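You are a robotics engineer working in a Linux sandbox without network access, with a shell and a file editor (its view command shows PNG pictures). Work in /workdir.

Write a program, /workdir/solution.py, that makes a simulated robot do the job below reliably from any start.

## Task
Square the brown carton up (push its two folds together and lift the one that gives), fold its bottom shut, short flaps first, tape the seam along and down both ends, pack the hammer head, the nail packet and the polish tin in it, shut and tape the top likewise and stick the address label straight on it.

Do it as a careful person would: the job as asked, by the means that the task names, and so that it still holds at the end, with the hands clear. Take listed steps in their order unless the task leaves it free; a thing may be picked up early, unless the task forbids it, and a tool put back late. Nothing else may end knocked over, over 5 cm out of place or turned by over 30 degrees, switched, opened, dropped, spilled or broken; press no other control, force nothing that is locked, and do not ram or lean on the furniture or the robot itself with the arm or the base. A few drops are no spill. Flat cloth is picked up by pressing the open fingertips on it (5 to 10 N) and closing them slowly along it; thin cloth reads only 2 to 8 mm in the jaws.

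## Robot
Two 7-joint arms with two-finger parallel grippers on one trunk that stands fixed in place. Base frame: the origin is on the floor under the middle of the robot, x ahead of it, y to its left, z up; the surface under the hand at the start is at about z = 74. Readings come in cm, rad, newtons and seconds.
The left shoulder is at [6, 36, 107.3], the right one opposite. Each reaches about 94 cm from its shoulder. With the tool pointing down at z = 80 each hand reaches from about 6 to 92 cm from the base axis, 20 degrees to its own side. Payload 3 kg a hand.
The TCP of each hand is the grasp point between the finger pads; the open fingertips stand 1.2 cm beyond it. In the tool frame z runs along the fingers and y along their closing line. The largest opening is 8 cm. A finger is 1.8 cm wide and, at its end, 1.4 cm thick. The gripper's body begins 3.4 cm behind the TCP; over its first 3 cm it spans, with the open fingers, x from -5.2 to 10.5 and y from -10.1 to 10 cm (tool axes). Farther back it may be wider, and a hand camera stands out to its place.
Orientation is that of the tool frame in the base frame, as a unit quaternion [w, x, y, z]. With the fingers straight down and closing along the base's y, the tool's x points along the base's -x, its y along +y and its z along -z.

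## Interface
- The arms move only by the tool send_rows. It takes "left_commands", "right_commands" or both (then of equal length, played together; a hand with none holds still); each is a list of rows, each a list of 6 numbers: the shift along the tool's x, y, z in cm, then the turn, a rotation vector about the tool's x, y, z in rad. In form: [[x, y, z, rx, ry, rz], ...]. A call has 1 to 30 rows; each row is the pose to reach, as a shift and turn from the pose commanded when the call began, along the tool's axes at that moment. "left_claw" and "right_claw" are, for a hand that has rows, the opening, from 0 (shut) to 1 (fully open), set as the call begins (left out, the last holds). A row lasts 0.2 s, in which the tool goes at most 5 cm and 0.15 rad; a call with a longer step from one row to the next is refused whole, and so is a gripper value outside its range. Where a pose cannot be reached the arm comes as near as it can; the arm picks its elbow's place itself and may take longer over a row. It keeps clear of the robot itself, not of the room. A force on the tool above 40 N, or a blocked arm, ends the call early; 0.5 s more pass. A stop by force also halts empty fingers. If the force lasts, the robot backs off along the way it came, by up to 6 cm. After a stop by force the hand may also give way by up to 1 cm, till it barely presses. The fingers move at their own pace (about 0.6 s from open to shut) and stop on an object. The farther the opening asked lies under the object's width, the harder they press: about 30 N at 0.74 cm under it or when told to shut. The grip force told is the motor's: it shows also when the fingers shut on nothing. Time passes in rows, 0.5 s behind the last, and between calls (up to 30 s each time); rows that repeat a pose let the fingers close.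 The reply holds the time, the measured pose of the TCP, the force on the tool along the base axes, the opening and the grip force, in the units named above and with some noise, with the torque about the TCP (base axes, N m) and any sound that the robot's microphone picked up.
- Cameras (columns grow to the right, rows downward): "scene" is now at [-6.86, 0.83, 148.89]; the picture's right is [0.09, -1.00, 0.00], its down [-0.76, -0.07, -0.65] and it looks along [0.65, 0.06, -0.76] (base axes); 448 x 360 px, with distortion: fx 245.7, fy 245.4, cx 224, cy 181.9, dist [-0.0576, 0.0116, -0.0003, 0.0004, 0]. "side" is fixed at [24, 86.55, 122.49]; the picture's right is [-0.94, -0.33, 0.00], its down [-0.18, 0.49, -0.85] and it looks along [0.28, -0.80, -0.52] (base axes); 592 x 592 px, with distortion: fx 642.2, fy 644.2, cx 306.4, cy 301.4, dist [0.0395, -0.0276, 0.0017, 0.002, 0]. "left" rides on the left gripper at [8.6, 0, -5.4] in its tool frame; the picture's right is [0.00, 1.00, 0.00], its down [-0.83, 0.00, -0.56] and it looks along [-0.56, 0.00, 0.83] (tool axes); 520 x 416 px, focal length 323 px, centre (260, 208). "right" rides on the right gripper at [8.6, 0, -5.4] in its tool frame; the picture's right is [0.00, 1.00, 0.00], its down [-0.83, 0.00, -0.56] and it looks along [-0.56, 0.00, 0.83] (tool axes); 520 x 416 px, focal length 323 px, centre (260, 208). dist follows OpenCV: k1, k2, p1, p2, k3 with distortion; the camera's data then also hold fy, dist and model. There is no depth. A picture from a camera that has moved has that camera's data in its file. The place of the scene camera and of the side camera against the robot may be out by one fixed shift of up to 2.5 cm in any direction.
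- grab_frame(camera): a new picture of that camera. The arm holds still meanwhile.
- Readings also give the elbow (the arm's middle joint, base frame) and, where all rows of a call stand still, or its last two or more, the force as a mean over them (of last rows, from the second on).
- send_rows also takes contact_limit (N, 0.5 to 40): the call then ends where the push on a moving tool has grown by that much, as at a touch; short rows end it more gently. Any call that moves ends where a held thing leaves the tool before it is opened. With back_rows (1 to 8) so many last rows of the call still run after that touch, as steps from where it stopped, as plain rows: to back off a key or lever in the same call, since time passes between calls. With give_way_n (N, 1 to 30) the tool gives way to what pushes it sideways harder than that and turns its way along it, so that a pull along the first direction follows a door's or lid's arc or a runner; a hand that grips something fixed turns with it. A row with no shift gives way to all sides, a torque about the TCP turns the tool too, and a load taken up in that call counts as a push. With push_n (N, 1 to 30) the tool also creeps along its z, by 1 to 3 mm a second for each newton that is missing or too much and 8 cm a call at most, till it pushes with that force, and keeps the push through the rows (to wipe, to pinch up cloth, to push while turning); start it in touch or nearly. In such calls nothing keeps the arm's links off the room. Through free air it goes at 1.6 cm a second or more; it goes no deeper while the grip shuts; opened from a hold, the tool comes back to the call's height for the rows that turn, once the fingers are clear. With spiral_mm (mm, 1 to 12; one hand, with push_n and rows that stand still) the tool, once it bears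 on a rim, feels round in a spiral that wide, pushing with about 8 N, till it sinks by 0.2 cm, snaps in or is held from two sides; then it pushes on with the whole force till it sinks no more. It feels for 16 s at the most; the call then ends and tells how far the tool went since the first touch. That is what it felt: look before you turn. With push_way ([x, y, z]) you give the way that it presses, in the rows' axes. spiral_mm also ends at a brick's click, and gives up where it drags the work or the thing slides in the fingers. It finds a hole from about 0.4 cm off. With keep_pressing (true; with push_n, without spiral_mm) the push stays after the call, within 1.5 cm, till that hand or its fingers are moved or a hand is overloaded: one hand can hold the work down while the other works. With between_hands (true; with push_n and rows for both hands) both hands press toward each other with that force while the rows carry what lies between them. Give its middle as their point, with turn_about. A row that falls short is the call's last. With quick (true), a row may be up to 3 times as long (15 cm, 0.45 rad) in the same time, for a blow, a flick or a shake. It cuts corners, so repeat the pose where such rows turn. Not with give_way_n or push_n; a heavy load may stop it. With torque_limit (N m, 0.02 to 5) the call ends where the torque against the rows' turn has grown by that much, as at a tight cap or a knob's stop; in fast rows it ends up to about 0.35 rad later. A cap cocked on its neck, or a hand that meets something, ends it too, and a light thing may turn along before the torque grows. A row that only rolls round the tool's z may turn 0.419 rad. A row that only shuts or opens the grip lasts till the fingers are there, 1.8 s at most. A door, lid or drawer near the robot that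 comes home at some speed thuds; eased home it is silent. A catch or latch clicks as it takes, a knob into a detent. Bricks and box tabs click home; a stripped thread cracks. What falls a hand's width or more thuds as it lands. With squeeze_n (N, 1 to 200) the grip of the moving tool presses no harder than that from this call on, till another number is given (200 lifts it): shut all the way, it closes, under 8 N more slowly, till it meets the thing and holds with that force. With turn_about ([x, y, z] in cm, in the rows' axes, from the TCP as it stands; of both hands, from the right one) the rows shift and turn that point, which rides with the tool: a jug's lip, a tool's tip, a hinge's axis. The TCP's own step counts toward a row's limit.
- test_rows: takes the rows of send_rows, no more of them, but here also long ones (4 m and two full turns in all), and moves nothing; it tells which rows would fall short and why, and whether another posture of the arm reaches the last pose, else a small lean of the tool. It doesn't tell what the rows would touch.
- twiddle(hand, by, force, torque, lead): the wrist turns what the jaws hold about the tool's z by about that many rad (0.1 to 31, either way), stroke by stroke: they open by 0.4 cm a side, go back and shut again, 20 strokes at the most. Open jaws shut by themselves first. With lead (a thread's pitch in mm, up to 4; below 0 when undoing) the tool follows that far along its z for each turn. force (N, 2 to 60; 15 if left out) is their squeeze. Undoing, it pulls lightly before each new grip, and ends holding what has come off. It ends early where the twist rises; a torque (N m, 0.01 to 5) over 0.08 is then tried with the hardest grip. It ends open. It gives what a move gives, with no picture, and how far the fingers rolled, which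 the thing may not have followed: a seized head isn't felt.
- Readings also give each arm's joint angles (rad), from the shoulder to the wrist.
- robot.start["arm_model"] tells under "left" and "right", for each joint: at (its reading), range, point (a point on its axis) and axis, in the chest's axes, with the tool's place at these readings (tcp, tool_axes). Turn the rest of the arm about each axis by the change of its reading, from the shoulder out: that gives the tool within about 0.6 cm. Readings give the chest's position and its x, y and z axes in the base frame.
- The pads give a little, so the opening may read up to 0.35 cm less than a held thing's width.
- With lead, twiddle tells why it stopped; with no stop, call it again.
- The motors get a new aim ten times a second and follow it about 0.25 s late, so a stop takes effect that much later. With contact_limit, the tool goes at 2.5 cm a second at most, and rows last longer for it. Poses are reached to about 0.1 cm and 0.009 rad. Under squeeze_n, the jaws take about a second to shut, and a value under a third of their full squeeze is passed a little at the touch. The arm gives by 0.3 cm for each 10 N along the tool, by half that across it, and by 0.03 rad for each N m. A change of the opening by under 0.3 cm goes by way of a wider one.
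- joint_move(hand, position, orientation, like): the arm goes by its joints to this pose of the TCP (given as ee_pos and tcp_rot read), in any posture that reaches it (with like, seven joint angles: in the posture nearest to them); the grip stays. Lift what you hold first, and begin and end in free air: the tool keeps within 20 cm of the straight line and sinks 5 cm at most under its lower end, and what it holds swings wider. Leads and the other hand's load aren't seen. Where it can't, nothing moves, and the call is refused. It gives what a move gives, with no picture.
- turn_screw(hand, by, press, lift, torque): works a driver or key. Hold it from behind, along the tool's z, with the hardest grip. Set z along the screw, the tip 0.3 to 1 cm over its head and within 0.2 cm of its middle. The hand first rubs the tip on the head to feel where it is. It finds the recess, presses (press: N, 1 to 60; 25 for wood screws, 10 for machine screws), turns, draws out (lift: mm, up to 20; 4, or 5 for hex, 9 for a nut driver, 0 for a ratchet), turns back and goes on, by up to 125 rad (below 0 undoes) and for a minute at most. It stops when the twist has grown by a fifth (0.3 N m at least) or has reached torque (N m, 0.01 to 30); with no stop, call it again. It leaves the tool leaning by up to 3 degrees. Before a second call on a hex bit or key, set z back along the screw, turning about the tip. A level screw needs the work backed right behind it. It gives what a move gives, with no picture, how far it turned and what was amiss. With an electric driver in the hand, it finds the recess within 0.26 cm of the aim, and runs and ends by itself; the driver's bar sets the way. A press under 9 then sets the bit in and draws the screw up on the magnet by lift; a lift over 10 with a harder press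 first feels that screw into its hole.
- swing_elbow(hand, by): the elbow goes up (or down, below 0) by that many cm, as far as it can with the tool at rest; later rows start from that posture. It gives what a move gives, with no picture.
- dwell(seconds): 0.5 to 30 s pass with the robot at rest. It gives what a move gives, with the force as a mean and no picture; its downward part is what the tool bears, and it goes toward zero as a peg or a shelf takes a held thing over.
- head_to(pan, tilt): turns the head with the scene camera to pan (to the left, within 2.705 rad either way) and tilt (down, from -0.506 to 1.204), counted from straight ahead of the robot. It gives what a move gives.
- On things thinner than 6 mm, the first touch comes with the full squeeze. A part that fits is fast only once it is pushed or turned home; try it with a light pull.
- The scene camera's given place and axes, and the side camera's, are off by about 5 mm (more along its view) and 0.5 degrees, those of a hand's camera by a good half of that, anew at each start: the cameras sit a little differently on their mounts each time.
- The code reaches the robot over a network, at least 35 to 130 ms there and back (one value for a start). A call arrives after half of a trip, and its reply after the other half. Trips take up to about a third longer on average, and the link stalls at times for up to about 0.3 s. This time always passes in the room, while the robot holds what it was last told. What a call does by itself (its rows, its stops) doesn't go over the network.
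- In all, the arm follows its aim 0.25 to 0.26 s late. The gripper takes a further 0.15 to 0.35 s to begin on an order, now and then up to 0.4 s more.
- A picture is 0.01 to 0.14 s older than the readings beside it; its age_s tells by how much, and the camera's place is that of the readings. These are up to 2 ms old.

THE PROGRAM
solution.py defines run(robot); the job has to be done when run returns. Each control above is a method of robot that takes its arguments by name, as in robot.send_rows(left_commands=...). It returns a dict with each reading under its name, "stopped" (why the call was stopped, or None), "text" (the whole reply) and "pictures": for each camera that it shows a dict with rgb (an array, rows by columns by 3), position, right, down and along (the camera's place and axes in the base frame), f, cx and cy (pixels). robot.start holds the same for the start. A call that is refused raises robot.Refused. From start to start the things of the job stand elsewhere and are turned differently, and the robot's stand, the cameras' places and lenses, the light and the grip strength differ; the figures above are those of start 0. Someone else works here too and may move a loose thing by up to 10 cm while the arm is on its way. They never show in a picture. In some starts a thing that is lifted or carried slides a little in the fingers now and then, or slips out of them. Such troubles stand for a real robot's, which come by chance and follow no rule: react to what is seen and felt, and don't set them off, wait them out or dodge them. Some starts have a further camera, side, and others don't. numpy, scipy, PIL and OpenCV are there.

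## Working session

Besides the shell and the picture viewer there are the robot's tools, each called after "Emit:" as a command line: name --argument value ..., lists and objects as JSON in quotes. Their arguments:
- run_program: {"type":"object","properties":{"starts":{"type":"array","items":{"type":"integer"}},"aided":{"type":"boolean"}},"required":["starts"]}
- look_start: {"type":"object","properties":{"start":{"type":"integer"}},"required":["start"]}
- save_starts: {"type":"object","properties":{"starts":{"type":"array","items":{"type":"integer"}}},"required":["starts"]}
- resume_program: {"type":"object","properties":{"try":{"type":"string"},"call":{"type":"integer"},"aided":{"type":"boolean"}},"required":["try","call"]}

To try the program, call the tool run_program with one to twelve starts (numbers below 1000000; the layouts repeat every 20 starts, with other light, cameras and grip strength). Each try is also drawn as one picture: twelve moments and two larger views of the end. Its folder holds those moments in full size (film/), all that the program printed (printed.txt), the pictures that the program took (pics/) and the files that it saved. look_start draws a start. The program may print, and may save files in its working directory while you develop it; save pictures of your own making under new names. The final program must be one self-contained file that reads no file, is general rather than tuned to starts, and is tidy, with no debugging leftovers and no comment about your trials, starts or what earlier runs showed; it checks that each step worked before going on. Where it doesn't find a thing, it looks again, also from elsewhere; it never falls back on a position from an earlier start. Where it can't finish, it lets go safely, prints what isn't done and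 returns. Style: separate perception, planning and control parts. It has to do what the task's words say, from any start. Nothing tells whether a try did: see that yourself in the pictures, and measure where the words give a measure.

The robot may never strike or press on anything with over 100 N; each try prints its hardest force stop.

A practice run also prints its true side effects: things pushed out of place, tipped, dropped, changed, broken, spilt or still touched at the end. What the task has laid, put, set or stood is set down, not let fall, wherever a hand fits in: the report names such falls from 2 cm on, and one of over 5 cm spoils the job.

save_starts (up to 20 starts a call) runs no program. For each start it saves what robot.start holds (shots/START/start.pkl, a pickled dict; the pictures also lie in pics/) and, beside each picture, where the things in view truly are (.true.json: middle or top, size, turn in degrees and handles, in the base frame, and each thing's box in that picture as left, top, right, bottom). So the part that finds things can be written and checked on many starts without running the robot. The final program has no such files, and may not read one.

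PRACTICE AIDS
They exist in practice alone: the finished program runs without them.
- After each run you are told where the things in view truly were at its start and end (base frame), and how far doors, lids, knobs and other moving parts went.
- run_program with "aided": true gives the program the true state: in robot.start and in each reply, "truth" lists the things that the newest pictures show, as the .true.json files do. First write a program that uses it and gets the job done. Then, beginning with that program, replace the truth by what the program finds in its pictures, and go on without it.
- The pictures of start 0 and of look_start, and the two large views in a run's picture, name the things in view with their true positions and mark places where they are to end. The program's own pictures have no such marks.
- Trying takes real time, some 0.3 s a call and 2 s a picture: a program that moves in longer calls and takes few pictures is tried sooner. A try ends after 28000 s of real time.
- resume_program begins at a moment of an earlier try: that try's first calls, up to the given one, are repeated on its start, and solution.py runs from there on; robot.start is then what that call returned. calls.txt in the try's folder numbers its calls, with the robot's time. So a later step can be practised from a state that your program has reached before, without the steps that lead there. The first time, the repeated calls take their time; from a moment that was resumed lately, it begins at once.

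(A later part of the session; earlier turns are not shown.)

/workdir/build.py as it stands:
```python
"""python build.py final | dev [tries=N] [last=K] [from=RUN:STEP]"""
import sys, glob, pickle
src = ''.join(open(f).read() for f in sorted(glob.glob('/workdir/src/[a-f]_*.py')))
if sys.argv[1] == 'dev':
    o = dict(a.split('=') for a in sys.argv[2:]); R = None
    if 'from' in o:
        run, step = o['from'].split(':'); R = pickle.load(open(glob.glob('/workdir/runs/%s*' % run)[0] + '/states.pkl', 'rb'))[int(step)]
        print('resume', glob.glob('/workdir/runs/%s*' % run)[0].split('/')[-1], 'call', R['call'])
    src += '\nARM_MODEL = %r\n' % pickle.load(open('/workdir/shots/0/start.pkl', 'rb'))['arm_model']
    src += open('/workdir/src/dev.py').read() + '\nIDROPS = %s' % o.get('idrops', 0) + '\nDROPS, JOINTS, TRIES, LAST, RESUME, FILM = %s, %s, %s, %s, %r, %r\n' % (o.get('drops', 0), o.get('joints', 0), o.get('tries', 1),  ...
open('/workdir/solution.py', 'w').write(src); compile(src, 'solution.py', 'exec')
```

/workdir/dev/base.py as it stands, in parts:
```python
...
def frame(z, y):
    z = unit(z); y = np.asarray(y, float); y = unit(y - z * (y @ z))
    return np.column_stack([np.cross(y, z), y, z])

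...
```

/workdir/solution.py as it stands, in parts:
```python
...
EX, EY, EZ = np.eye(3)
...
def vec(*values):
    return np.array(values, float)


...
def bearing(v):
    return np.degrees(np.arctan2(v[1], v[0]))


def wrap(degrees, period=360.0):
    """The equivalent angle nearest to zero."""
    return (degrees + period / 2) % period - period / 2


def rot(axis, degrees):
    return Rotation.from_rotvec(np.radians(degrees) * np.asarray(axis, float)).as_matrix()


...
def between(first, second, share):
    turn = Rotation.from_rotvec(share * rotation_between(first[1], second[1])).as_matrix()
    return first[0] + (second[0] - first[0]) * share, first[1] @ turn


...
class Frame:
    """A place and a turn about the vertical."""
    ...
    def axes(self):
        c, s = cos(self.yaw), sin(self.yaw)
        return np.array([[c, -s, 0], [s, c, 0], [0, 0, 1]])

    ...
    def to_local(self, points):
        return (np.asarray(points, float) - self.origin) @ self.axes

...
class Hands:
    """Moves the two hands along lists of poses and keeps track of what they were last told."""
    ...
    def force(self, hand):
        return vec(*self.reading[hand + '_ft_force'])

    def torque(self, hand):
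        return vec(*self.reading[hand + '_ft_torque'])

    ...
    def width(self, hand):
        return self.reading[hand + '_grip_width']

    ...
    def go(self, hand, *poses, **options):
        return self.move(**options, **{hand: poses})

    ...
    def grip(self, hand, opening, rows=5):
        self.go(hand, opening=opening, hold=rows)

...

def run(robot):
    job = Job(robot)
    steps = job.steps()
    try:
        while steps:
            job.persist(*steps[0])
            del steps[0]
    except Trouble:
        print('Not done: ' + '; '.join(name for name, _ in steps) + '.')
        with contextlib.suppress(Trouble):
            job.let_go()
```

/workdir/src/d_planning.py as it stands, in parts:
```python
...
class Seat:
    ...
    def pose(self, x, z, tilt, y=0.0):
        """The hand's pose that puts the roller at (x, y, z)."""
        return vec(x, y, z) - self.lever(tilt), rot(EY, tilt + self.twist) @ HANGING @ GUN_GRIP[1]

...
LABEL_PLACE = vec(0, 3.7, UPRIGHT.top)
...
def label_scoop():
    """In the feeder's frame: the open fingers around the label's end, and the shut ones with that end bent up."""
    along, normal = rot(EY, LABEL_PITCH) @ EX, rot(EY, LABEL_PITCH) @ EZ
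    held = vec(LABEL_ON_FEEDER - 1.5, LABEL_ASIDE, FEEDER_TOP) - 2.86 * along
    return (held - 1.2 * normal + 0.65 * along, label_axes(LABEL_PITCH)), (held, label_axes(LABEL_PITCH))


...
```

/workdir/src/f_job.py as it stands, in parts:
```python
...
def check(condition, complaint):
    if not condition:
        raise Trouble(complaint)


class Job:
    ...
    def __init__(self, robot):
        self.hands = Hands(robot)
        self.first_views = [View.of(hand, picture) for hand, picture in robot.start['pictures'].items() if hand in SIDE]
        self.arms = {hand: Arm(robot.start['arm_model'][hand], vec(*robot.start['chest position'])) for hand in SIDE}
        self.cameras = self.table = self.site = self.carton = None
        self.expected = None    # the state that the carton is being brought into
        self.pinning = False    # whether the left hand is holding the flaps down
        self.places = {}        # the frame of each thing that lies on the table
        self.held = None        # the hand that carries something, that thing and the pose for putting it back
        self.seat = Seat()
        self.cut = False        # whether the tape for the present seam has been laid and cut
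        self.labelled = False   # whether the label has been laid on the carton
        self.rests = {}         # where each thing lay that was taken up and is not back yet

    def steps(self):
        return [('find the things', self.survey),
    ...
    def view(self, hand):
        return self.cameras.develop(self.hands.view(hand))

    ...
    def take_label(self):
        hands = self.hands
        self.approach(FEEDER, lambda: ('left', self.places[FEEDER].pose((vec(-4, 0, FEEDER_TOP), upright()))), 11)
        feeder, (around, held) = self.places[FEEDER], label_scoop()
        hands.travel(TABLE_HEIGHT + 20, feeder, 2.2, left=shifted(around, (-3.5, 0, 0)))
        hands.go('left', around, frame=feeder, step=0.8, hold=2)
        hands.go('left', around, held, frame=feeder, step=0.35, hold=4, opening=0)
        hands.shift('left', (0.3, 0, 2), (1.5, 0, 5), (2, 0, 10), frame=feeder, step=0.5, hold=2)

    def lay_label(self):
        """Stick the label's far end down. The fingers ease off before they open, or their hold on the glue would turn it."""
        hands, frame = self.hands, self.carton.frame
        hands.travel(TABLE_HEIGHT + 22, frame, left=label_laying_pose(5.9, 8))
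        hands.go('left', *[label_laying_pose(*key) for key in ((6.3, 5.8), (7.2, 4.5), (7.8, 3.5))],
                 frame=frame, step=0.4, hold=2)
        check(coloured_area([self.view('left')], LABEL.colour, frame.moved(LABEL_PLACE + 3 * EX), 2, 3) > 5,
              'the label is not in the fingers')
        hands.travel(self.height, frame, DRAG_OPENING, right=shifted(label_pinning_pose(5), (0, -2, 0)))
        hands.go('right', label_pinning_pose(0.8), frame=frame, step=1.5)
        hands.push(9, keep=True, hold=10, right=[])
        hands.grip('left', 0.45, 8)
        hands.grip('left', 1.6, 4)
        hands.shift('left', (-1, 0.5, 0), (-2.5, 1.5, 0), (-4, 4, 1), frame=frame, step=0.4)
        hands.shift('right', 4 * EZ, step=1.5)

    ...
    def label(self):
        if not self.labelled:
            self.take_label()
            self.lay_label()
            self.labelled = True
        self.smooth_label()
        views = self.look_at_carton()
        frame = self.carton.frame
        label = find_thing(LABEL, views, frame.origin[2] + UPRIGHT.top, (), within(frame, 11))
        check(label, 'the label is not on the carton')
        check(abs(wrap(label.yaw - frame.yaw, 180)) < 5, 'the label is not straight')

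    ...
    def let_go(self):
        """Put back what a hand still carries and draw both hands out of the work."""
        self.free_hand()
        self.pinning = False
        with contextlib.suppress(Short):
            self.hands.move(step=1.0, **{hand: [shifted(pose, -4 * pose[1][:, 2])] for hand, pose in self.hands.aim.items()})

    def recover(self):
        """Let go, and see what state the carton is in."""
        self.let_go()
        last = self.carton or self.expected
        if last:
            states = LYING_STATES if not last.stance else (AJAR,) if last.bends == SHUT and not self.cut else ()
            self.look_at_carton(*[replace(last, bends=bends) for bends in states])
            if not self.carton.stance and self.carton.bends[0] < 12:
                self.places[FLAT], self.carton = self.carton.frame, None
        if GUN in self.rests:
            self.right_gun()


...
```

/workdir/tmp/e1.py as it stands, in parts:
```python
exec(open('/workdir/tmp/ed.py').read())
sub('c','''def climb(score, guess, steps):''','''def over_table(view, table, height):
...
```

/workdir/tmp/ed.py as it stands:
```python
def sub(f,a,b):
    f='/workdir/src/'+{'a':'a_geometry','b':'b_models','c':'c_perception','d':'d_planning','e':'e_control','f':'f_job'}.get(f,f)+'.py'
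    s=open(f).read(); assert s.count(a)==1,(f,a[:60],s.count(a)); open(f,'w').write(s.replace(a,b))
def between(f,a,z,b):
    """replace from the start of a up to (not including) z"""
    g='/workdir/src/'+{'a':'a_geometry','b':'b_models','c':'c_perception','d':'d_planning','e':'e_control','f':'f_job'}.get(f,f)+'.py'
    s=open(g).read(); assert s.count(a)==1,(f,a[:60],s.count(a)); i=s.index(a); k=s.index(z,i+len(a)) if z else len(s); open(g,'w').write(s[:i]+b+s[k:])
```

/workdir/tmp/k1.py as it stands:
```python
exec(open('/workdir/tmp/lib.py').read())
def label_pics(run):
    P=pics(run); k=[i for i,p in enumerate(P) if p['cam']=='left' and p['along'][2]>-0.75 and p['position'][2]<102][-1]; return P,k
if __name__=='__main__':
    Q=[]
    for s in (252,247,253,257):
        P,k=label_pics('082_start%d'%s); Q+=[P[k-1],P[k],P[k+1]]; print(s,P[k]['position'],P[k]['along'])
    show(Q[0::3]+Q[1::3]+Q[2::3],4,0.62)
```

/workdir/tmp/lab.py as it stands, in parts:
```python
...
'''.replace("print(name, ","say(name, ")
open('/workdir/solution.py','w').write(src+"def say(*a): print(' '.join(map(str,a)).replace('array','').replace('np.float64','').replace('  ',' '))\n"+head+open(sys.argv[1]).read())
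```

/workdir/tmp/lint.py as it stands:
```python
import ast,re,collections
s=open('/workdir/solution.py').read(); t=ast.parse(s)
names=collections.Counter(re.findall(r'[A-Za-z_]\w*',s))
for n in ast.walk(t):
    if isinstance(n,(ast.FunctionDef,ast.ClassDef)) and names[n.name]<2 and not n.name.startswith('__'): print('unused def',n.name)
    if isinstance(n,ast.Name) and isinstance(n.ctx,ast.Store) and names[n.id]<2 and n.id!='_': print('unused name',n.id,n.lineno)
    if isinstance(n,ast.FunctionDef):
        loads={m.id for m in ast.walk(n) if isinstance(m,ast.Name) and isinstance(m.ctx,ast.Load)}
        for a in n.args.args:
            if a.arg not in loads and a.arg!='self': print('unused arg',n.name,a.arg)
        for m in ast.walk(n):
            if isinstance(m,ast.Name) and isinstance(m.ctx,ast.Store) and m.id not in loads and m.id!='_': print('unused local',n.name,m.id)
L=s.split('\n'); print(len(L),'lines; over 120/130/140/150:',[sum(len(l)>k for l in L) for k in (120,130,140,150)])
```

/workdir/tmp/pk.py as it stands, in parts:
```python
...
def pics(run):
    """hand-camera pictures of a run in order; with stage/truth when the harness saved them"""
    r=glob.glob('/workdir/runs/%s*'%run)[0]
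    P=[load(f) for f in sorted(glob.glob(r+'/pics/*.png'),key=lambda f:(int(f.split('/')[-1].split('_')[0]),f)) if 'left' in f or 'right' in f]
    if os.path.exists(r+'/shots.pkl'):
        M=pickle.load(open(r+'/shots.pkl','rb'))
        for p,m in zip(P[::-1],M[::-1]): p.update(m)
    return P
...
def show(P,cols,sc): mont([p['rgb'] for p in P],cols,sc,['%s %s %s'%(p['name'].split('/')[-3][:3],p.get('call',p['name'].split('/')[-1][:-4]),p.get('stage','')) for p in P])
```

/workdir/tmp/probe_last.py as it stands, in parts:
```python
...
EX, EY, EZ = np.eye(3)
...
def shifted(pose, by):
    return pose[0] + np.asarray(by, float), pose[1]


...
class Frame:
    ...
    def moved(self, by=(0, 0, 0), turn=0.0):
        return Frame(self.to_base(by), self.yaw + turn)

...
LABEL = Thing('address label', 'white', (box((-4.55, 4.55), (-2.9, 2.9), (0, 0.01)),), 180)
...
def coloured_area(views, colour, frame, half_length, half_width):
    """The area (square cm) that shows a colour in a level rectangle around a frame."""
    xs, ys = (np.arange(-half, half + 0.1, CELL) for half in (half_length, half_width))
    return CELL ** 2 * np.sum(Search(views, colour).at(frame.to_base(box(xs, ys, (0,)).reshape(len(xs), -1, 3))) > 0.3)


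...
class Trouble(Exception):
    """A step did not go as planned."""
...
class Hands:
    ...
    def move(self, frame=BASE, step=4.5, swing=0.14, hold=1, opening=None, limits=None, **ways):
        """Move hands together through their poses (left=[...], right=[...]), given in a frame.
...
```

```bash
cd /workdir && cat tmp/k2.py; cat tmp/pk.py; ls runs/091_start278 runs/091_start278/film; ls runs/091_start278/pics | grep png | sed -n 50,90p | tr '\n' ' '; sed -n 325,360p runs/091_start278/calls.txt | tr '\n' ';'
```

```text
exec(open('/workdir/tmp/k1.py').read().split("if __name__")[0])
for s in sys.argv[1:]:
    P,k=label_pics(s); C=[int(l.split()[0]) for l in open('runs/%s/calls.txt'%s) if 'grab_frame' in l]
    for p,c in zip(P[::-1],C[::-1]): p['call']=c
    print(s,'feeder',P[k-1]['call'],'label',P[k]['call'],'end',P[k+1]['call']); print(''.join(open('runs/%s/calls.txt'%s).readlines()[P[k-1]['call']-1:P[k+1]['call']]).replace('\n','; ').replace('send_rows',''))
import pickle,glob,cv2,numpy as np,sys,json,os
def load(f):
    d=json.load(open(f[:-4]+'.json')); d={k:np.array(v) if isinstance(v,list) else v for k,v in d.items()}; d['rgb']=cv2.imread(f)[...,::-1].copy(); d['name']=f; d['cam']=f[:-4].split('_')[-1]; return d
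def pics(run):
    """hand-camera pictures of a run in order; with stage/truth when the harness saved them"""
    r=glob.glob('/workdir/runs/%s*'%run)[0]
    P=[load(f) for f in sorted(glob.glob(r+'/pics/*.png'),key=lambda f:(int(f.split('/')[-1].split('_')[0]),f)) if 'left' in f or 'right' in f]
    if os.path.exists(r+'/shots.pkl'):
        M=pickle.load(open(r+'/shots.pkl','rb'))
        for p,m in zip(P[::-1],M[::-1]): p.update(m)
    return P
def mont(ims,cols,sc=1,names=None,out='/workdir/tmp/m.png'):
    h=max(i.shape[0] for i in ims); w=max(i.shape[1] for i in ims); T=[]
    for k,i in enumerate(ims):
        t=np.zeros((h,w,3),np.uint8); t[:i.shape[0],:i.shape[1]]=i[...,::-1] if i.ndim==3 else i[...,None]
        t=cv2.resize(t,None,fx=sc,fy=sc,interpolation=cv2.INTER_CUBIC if sc>1 else cv2.INTER_AREA)
        if names: cv2.putText(t,names[k],(3,14),0,0.45,(0,255,255),1)
        T.append(t)
    while len(T)%cols: T.append(T[0]*0)
    cv2.imwrite(out,np.vstack([np.hstack(T[i:i+cols]) for i in range(0,len(T),cols)]))
def show(P,cols,sc): mont([p['rgb'] for p in P],cols,sc,['%s %s %s'%(p['name'].split('/')[-3][:3],p.get('call',p['name'].split('/')[-1][:-4]),p.get('stage','')) for p in P])
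runs/091_start278:
calls.txt
film
film.png
pics
printed.txt
solution.py

runs/091_start278/film:
00_0s.png
01_54s.png
02_84s.png
03_119s.png
04_178s.png
05_264s.png
06_329s.png
07_462s.png
08_570s.png
09_793s.png
10_935s.png
11_1086s.png
256_left.png 257_right.png 259_right.png 272_left.png 274_left.png 275_right.png 287_left.png 288_right.png 321_right.png 323_right.png 364_right.png 367_left.png 368_right.png 371_left.png 372_right.png 374_left.png 381_left.png 382_right.png 384_left.png 386_left.png 387_right.png 389_left.png 390_right.png 392_left.png 393_right.png 395_left.png 396_right.png 398_left.png 399_right.png 402_left.png 403_right.png 405_left.png 406_right.png 409_left.png 410_right.png 412_left.png 414_left.png 415_right.png 417_left.png 418_right.png 420_left.png 325 890.7 s send_rows;326 890.8 s grab_frame;327 894.9 s send_rows;328 896.8 s send_rows;329 898.0 s send_rows;330 899.5 s send_rows;331 905.9 s send_rows;332 908.2 s joint_move;333 908.3 s grab_frame;334 908.3 s grab_frame;335 914.9 s send_rows;336 914.9 s grab_frame;337 920.0 s send_rows;338 920.0 s grab_frame;339 920.1 s grab_frame;340 921.9 s send_rows;341 921.9 s grab_frame;342 921.9 s grab_frame;343 924.9 s send_rows;344 924.9 s grab_frame;345 925.0 s grab_frame;346 927.9 s send_rows;347 928.0 s grab_frame;348 928.0 s grab_frame;349 932.1 s send_rows;350 932.2 s grab_frame;351 932.2 s grab_frame;352 934.6 s send_rows;353 934.6 s grab_frame;354 934.7 s grab_frame;355 937.6 s send_rows;356 937.7 s grab_frame;357 937.7 s grab_frame;358 940.1 s send_rows;359 943.7 s send_rows;360 943.7 s grab_frame;
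```

View /workdir/runs/091_start278/film.png

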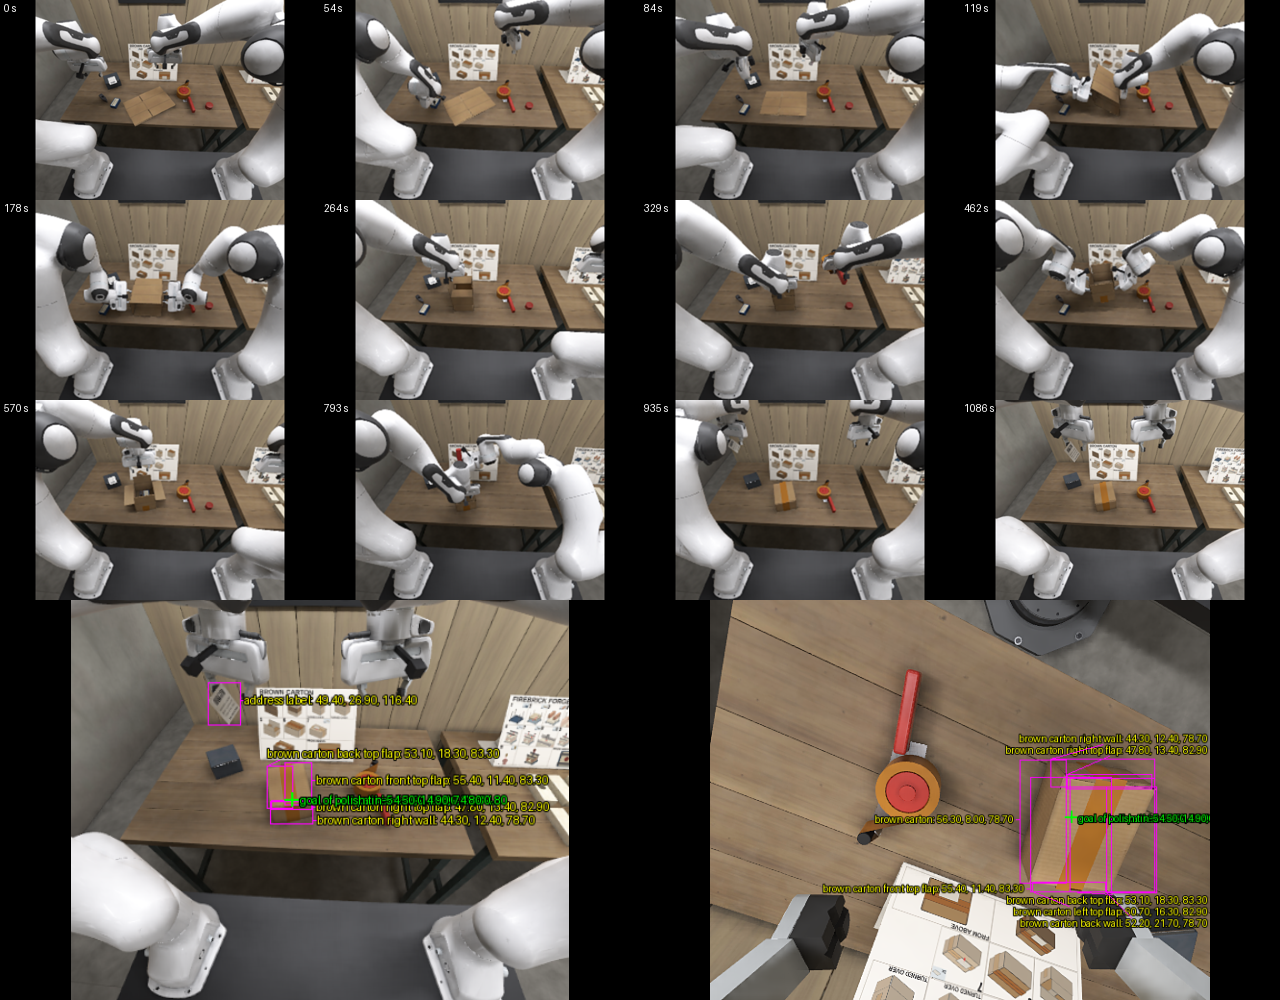

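```bash
cd /workdir && cat > tmp/lab2.py <<'E'
import sys
src=open('/workdir/bak/solution_091.py').read().split('def run(robot):')[0]
head='''
def say(*a): print(' '.join(map(str,a)).replace('array','').replace('np.float64','').replace('  ',' '))
def run(robot):
    np.set_printoptions(precision=2, suppress=True)
    hands = H = Hands(robot); P = H.pose('left'); around, held = label_scoop(); L = around; yaw = bearing((P[1] @ L[1].T)[:, 0])
    feeder = Frame(P[0] - rot(EZ, yaw) @ L[0], yaw); say('feeder', feeder.origin, feeder.yaw); feeder = frame = Frame(vec(*feeder.origin[:2], 74), yaw)
    def state(name):
        say(name, frame.to_local(H.pose('left')[0]), frame.axes.T @ H.force('left'), frame.axes.T @ H.torque('left'), H.width('left'))
    def tell(name, cam='left'):
        r = robot.grab_frame(camera=cam); T = r.get('truth') or []; T = T['things'] if isinstance(T, dict) else T
        say(name, [(t['name'][:7], frame.to_local(t['centre']), round(wrap(t['yaw'] + 90 - yaw), 1), t['size'], t.get('tilt'), t.get('foot_top_z')) for t in T if 'label' in t['name']]); state('   ')
'''
open('/workdir/solution.py','w').write(src+head+open(sys.argv[1]).read())
E
cat > tmp/l4.txt <<'E'
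    tell('around'); say(around[0], held[0])
    for s in (0.25, 0.5, 0.75, 1):
        hands.go('left', between(around, held, s), frame=feeder, step=0.35, hold=3); state(s)
    tell('held pose, open')
    for o in (1.5, 0.9, 0.4, 0):
        hands.grip('left', o, 6); state(o)
    tell('shut')
E
python tmp/lab2.py tmp/l4.txt; sed -n '/^def label_axes/,/^def label_laying/p' src/d_planning.py
```

```text
def label_axes(pitch):
    """The left hand holding the label's end from behind and from the left, the label pointing along +x and down by a pitch."""
    return rot(EY, pitch) @ tool_axes(EX * cos(50) - EY * sin(50), -EY * cos(50) - EX * sin(50))


def label_scoop():
    """In the feeder's frame: the open fingers around the label's end, and the shut ones with that end bent up."""
    along, normal = rot(EY, LABEL_PITCH) @ EX, rot(EY, LABEL_PITCH) @ EZ
    held = vec(LABEL_ON_FEEDER - 1.5, LABEL_ASIDE, FEEDER_TOP) - 2.86 * along
    return (held - 1.2 * normal + 0.65 * along, label_axes(LABEL_PITCH)), (held, label_axes(LABEL_PITCH))


def label_laying_pose(behind, above):
```

Emit:
resume_program --try "091_start278" --call 328 --aided true

```text
start 278: the program ran to its end; ended at 911 s after 11 calls; force stops 0; side effects: order label is still touched; picture: runs/092_start278/film.png
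truly, at the start (base frame, cm): brown carton middle [45.9, 17.3, 74.2], turned -56.0 degrees; hammer head middle [53.1, 47.6, 75.5], turned -130.0 degrees; brown carton inside top [42.7, 15.0, 81.3], turned -56.0 degrees; nail packet middle [48.8, 36.8, 75.4], turned -11.0 degrees; polish tin middle [49.3, -33.3, 75.6], turned -55.0 degrees; address label middle [67.7, 43.2, 81.5], turned -60.0 degrees; brown carton back wall middle [53.8, 5.7, 75.1], turned to 178.0 degrees (shut 90.0, open 0.0); brown carton back top flap middle [60.5, 10.2, 75.1], turned to 0.0 degrees (shut 90.0, open 0.0); brown carton back bottom flap middle [47.0, 1.1, 75.1], turned to 0.0 degrees (shut 90.0, open 0.0); red tape gun middle [57.4, -16.6, 76.9], turned 10.0 degrees; brown carton left top flap middle [50.7, 24.1, 74.8], turned to 0.0 degrees (shut 90.0, open 0.0); label feeder middle [70.9, 45.1, 77.7], turned -60.0 degrees; leaflet middle [86.7, 10.5, 87.3], turned -90.0 degrees; brown carton front top flap middle [52.7, 21.8, 74.2], turned to 0.0 degrees (shut 90.0, open 0.0); brown carton front bottom flap middle [39.2, 12.7, 74.2], turned to 0.0 degrees (shut 90.0, open 0.0); brown carton left wall middle [44.2, 19.8, 74.8], turned to 2.0 degrees (shut 90.0, open 0.0)
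truly, at the end (base frame, cm): brown carton middle [56.3, 8.0, 78.7], turned -166.0 degrees; hammer head middle [55.8, 17.8, 76.1], turned 14.0 degrees; brown carton inside top [54.5, 14.9, 74.8], turned -166.0 degrees; nail packet middle [57.2, 13.9, 76.1], turned 16.0 degrees; polish tin middle [50.3, 13.1, 76.3], turned 16.0 degrees; address label middle [68.0, 43.4, 82.6], turned -59.0 degrees; label feeder middle [70.9, 45.1, 77.7], turned -60.0 degrees; brown carton right top flap middle [47.8, 13.4, 82.9], turned to 90.0 degrees (shut 90.0, open 0.0); brown carton right wall middle [44.3, 12.4, 78.7], turned to 87.3 degrees (shut 90.0, open 0.0); brown carton front top flap middle [55.4, 11.4, 83.3], turned to 90.2 degrees (shut 90.0, open 0.0); brown carton back wall middle [52.2, 21.7, 78.7], turned to 92.7 degrees (shut 90.0, open 0.0); brown carton back top flap middle [53.1, 18.3, 83.3], turned to 90.3 degrees (shut 90.0, open 0.0); brown carton left wall middle [64.1, 17.3, 78.7], turned to 87.3 degrees (shut 90.0, open 0.0); brown carton left top flap middle [60.7, 16.3, 82.9], turned to 90.0 degrees (shut 90.0, open 0.0); brown carton left bottom flap middle [60.7, 16.3, 74.5], turned to 89.7 degrees (shut 90.0, open 0.0); brown carton back bottom flap middle [53.1, 18.3, 74.2], turned to 90.0 degrees (shut 90.0, open 0.0)
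truly, parts that move: brown carton back wall turns from 90 (shut) to 0 (open) degrees: 178 at the start, 45 to 178 on the way, 92.7 at the end; brown carton back top flap turns from 90 (shut) to 0 (open) degrees: 0 at the start, -157.8 to 90.3 on the way, 90.3 at the end; brown carton back bottom flap turns from 90 (shut) to 0 (open) degrees: 0 at the start, -0.1 to 90.5 on the way, 90 at the end; brown carton left top flap turns from 90 (shut) to 0 (open) degrees: 0 at the start, 0 to 136.5 on the way, 90 at the end; brown carton front top flap turns from 90 (shut) to 0 (open) degrees: 0 at the start, -153.6 to 90.6 on the way, 90.2 at the end; brown carton front bottom flap turns from 90 (shut) to 0 (open) degrees: 0 at the start, 0 to 90.5 on the way, 90 at the end; brown carton left wall turns from 90 (shut) to 0 (open) degrees: 2 at the start, 2 to 135 on the way, 87.3 at the end; brown carton left bottom flap turns from 90 (shut) to 0 (open) degrees: 0 at the start, 0 to 159.4 on the way, 89.7 at the end
feeder [70.86 45.13 74.08] 30.493755833227798
around [('address', ([-3.7 , -0.06, 7.5 ]), (-0.5), [5.8, 9.0, 0.0], 0, [81.4, 81.6]), ('label f', ([ 0.02, -0.05, 3.7 ]), (-0.5), [12.0, 11.8, 7.5], 0, [74.0, 81.5])]
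  [-7.7  1.2  8.17] [-0.52 0.3 -0.1 ] [-0.02 0.06 0.01] 2.26
[-7.7  1.2  8.09] [-7.38 1.2  9.41]
0.25 [-7.58 1.13 8.41] [-2.53 1.03 -0.5 ] [0.04 0.05 0.01] 2.27
0.5 [-7.48 1.11 8.76] [-2.81 0.15 0. ] [0.03 0.04 0. ] 2.27
0.75 [-7.3  1.06 9.02] [0.5 0.06 0. ] [-0.03 -0.01 -0.04] 2.26
1 [-7.27 1.13 9.48] [ 0.26 -0.74 -0.4 ] [-0.01 -0.01 0.03] 2.26
held pose, open [('address', ([-3.7 , -0.06, 8.1 ]), (-0.5), [5.8, 9.0, 0.0], 0, [81.5, 82.7]), ('label f', ([ 0.02, -0.05, 3.7 ]), (-0.5), [12.0, 11.8, 7.5], 0, [74.0, 81.5])]
  [-7.27 1.13 9.48] [ 0.26 -0.74 -0.4 ] [-0.01 -0.01 0.03] 2.26
1.5 [-7.27 1.13 9.48] [-0.4  0.12 -0.3 ] [-0.03 0.01 0.02] 1.55
0.9 [-7.27 1.13 9.48] [ 0.53 -0.08 0. ] [-0.01 -0.01 -0.01] 0.84
0.4 [-7.27 1.13 9.48] [ 0.28 -0.51 -0.3 ] [0.01 0.02 0. ] 0.32
0 [-7.31 1.17 9.51] [ 0.64 1.48 -0.3 ] [-0.14 -0.02 -0.1 ] 0.02
shut [('address', ([-3.34, -0.04, 8.6 ]), (0.5), [5.8, 9.0, 0.0], 2, [81.5, 83.7]), ('label f', ([ 0.02, -0.05, 3.7 ]), (-0.5), [12.0, 11.8, 7.5], 0, [74.0, 81.5])]
  [-7.31 1.17 9.51] [ 0.64 1.48 -0.3 ] [-0.14 -0.02 -0.1 ] 0.02
```

```bash
cd /workdir && python - <<'E'
exec(open('/workdir/tmp/ed.py').read())
sub('d','''the open fingers around the label's end, and the shut ones with that end bent up."""''','''the open fingers around the label's end, and where they shut on it, bending it up."""''')
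sub('f','''        hands.go('left', around, held, frame=feeder, step=0.35, hold=4, opening=0)
''','''        hands.go('left', held, frame=feeder, step=0.25, hold=3)
        hands.grip('left', 0.6)
        self.label_on = 'hand'
        hands.grip('left', 0)
''')
sub('f','''        check(coloured_area([self.view('left')], LABEL.colour, frame.moved(LABEL_PLACE + 3 * EX), 2, 3) > 5,
              'the label is not in the fingers')
''','''        if coloured_area([self.view('left')], LABEL.colour, frame.moved(LABEL_PLACE + 3 * EX), 2, 3) < 5:
            self.label_on = 'feeder'
            raise Trouble('the label is not in the fingers')
''')
sub('f','''        hands.grip('left', 0.45, 8)
''','''        hands.grip('left', 0.45, 8)
        self.label_on = 'carton'
''')
sub('f','''        if not self.labelled:
            self.take_label()
            self.lay_label()
            self.labelled = True
''','''        if self.label_on == 'feeder':
            self.take_label()
        if self.label_on == 'hand':
            self.lay_label()
''')
sub('f','''        self.labelled = False   # whether the label has been laid on the carton
''','')
sub('f','''was taken up and is not back yet
''','''was taken up and is not back yet
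        self.label_on = 'feeder'
''')
sub('f','''        """Let go, and see what state the carton is in."""
        self.let_go()
''','''        """Let go, and see what state the carton is in. The label cannot be put back, so it is only lifted clear."""
        if self.label_on == 'hand':
            self.hands.move(step=0.5, **{hand: [shifted(pose, 8 * EZ)] for hand, pose in self.hands.aim.items()})
            return
        self.let_go()
''')
E
python build.py final; python tmp/lint.py; python - <<'E'
exec(open('/workdir/tmp/pk.py').read())
out=[]
for r in ('091_start260','091_start261','091_start262'):
    P=pics(r)
    sel=[k for k,p in enumerate(P) if p['position'][2]<99 and k>30]
    print(r,[(k,P[k]['name'].split('/')[-1],P[k]['position'].round(0).tolist()) for k in sel])
E
```

```text
2311 lines; over 120/130/140/150: [96, 0, 0, 0]
091_start260 [(39, '207_left.png', [39.0, 37.0, 95.0]), (43, '224_left.png', [45.0, 57.0, 95.0]), (47, '241_right.png', [53.0, -34.0, 95.0]), (50, '250_right.png', [53.0, -34.0, 95.0]), (51, '253_right.png', [53.0, -44.0, 95.0]), (58, '317_right.png', [45.0, -20.0, 98.0]), (59, '360_right.png', [45.0, -20.0, 99.0]), (64, '371_left.png', [52.0, 43.0, 98.0]), (65, '378_left.png', [40.0, 16.0, 94.0])]
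091_start261 [(37, '197_left.png', [32.0, 45.0, 95.0]), (40, '207_left.png', [32.0, 46.0, 95.0]), (41, '209_left.png', [39.0, 52.0, 95.0]), (45, '226_left.png', [40.0, 33.0, 95.0]), (49, '243_right.png', [44.0, -43.0, 95.0]), (56, '307_right.png', [40.0, -20.0, 99.0]), (57, '348_right.png', [40.0, -20.0, 99.0]), (62, '358_left.png', [48.0, 43.0, 98.0]), (63, '366_left.png', [40.0, 14.0, 94.0])]
091_start262 [(39, '207_left.png', [40.0, 46.0, 95.0]), (43, '224_left.png', [53.0, 43.0, 95.0]), (47, '241_right.png', [47.0, -40.0, 95.0]), (50, '251_right.png', [47.0, -39.0, 95.0]), (51, '253_right.png', [53.0, -41.0, 95.0]), (58, '319_right.png', [50.0, -26.0, 99.0]), (59, '364_right.png', [50.0, -26.0, 98.0]), (64, '376_left.png', [53.0, 39.0, 98.0]), (65, '383_left.png', [47.0, 11.0, 94.0])]
```

```bash
cd /workdir && python - <<'E'
exec(open('/workdir/tmp/pk.py').read())
Q=[]
for r,ks in (('091_start260',(47,50,51)),('091_start261',(37,40,41)),('091_start262',(47,50,51))):
    P=pics(r); Q+=[P[k] for k in ks]
show(Q,3,0.7)
E
```

```text
(no output)
```

View /workdir/tmp/m.png

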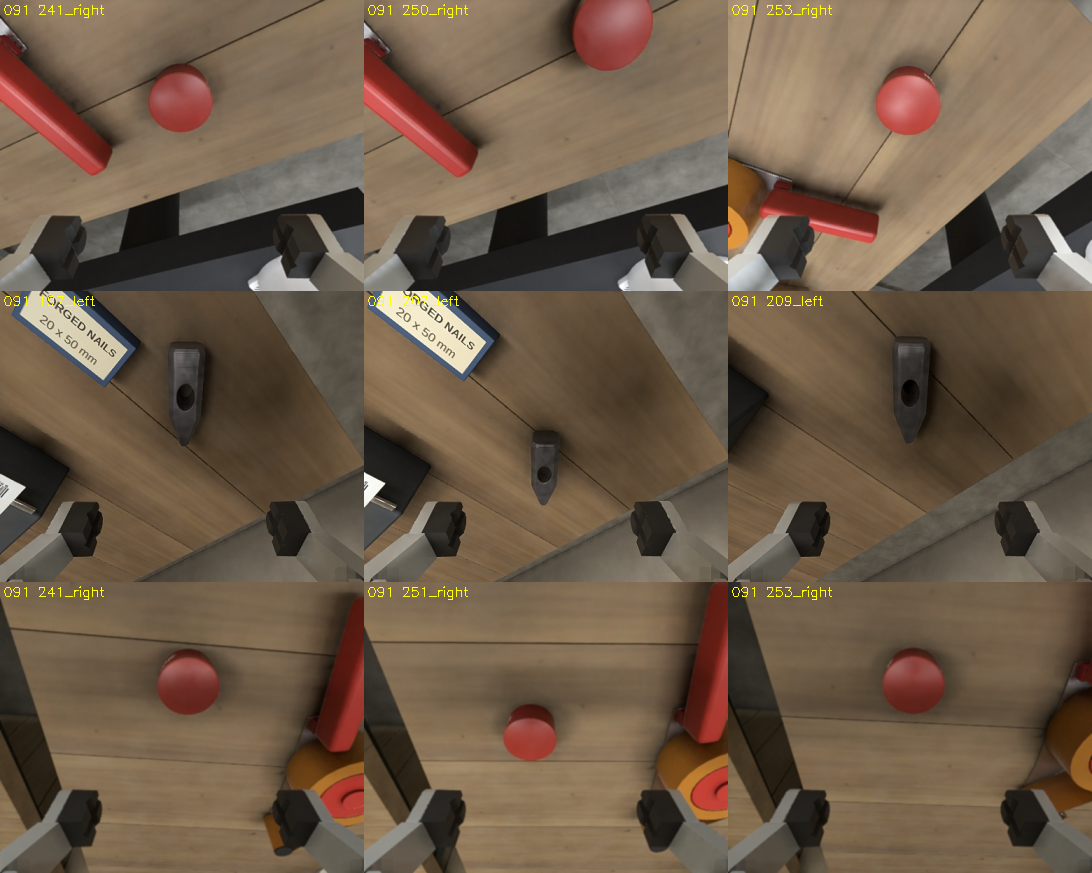

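```bash
cd /workdir && cp solution.py bak/solution_093.py && cp -r src bak/src_093; cat tmp/ends.py; python tmp/ends.py 091 260 261 262 263 264 266 267 268 269 270 272
```

```text
# python tmp/ends.py RUN start start ... : per start the far-end and near-end views of bottom and top tape, and the last look
import sys; sys.path.insert(0,'/workdir/tmp')
from pk import *
g=lambda im:(255*(im/255.)**0.7).astype(np.uint8)
run=sys.argv[1]; ims=[]; names=[]
for s in sys.argv[2:]:
    P=pics('%s_start%s'%(run,s))
    # end views: left camera about 19 above the top and tilted 22 degrees, followed by the right one tilted 36
    E=[k for k,p in enumerate(P[:-1]) if p['cam']=='left' and P[k+1]['cam']=='right' and abs(np.degrees(np.arccos(-p['along'][2]))-22)<2.5 and abs(np.degrees(np.arccos(-P[k+1]['along'][2]))-36)<3 and p['position'][2]<112]
    B=[k for k in E if P[k]['position'][2]>106][-1:]; T=[k for k in E if P[k]['position'][2]<106][-1:]
    for K,n in ((B,'bottom'),(T,'top')):
        for d in (0,1):
            ims.append(g(P[K[0]+d]['rgb'][(216,150)[d]:,140:400][:200]) if K else np.zeros((200,260,3),np.uint8)); names.append('%s %s %s'%(s,n,('far','near')[d]))
    ims.append(P[-2]['rgb'][100:300,130:390]); names.append(s+' end')
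mont(ims,5,0.85 if len(sys.argv)<9 else 0.62,names)
```

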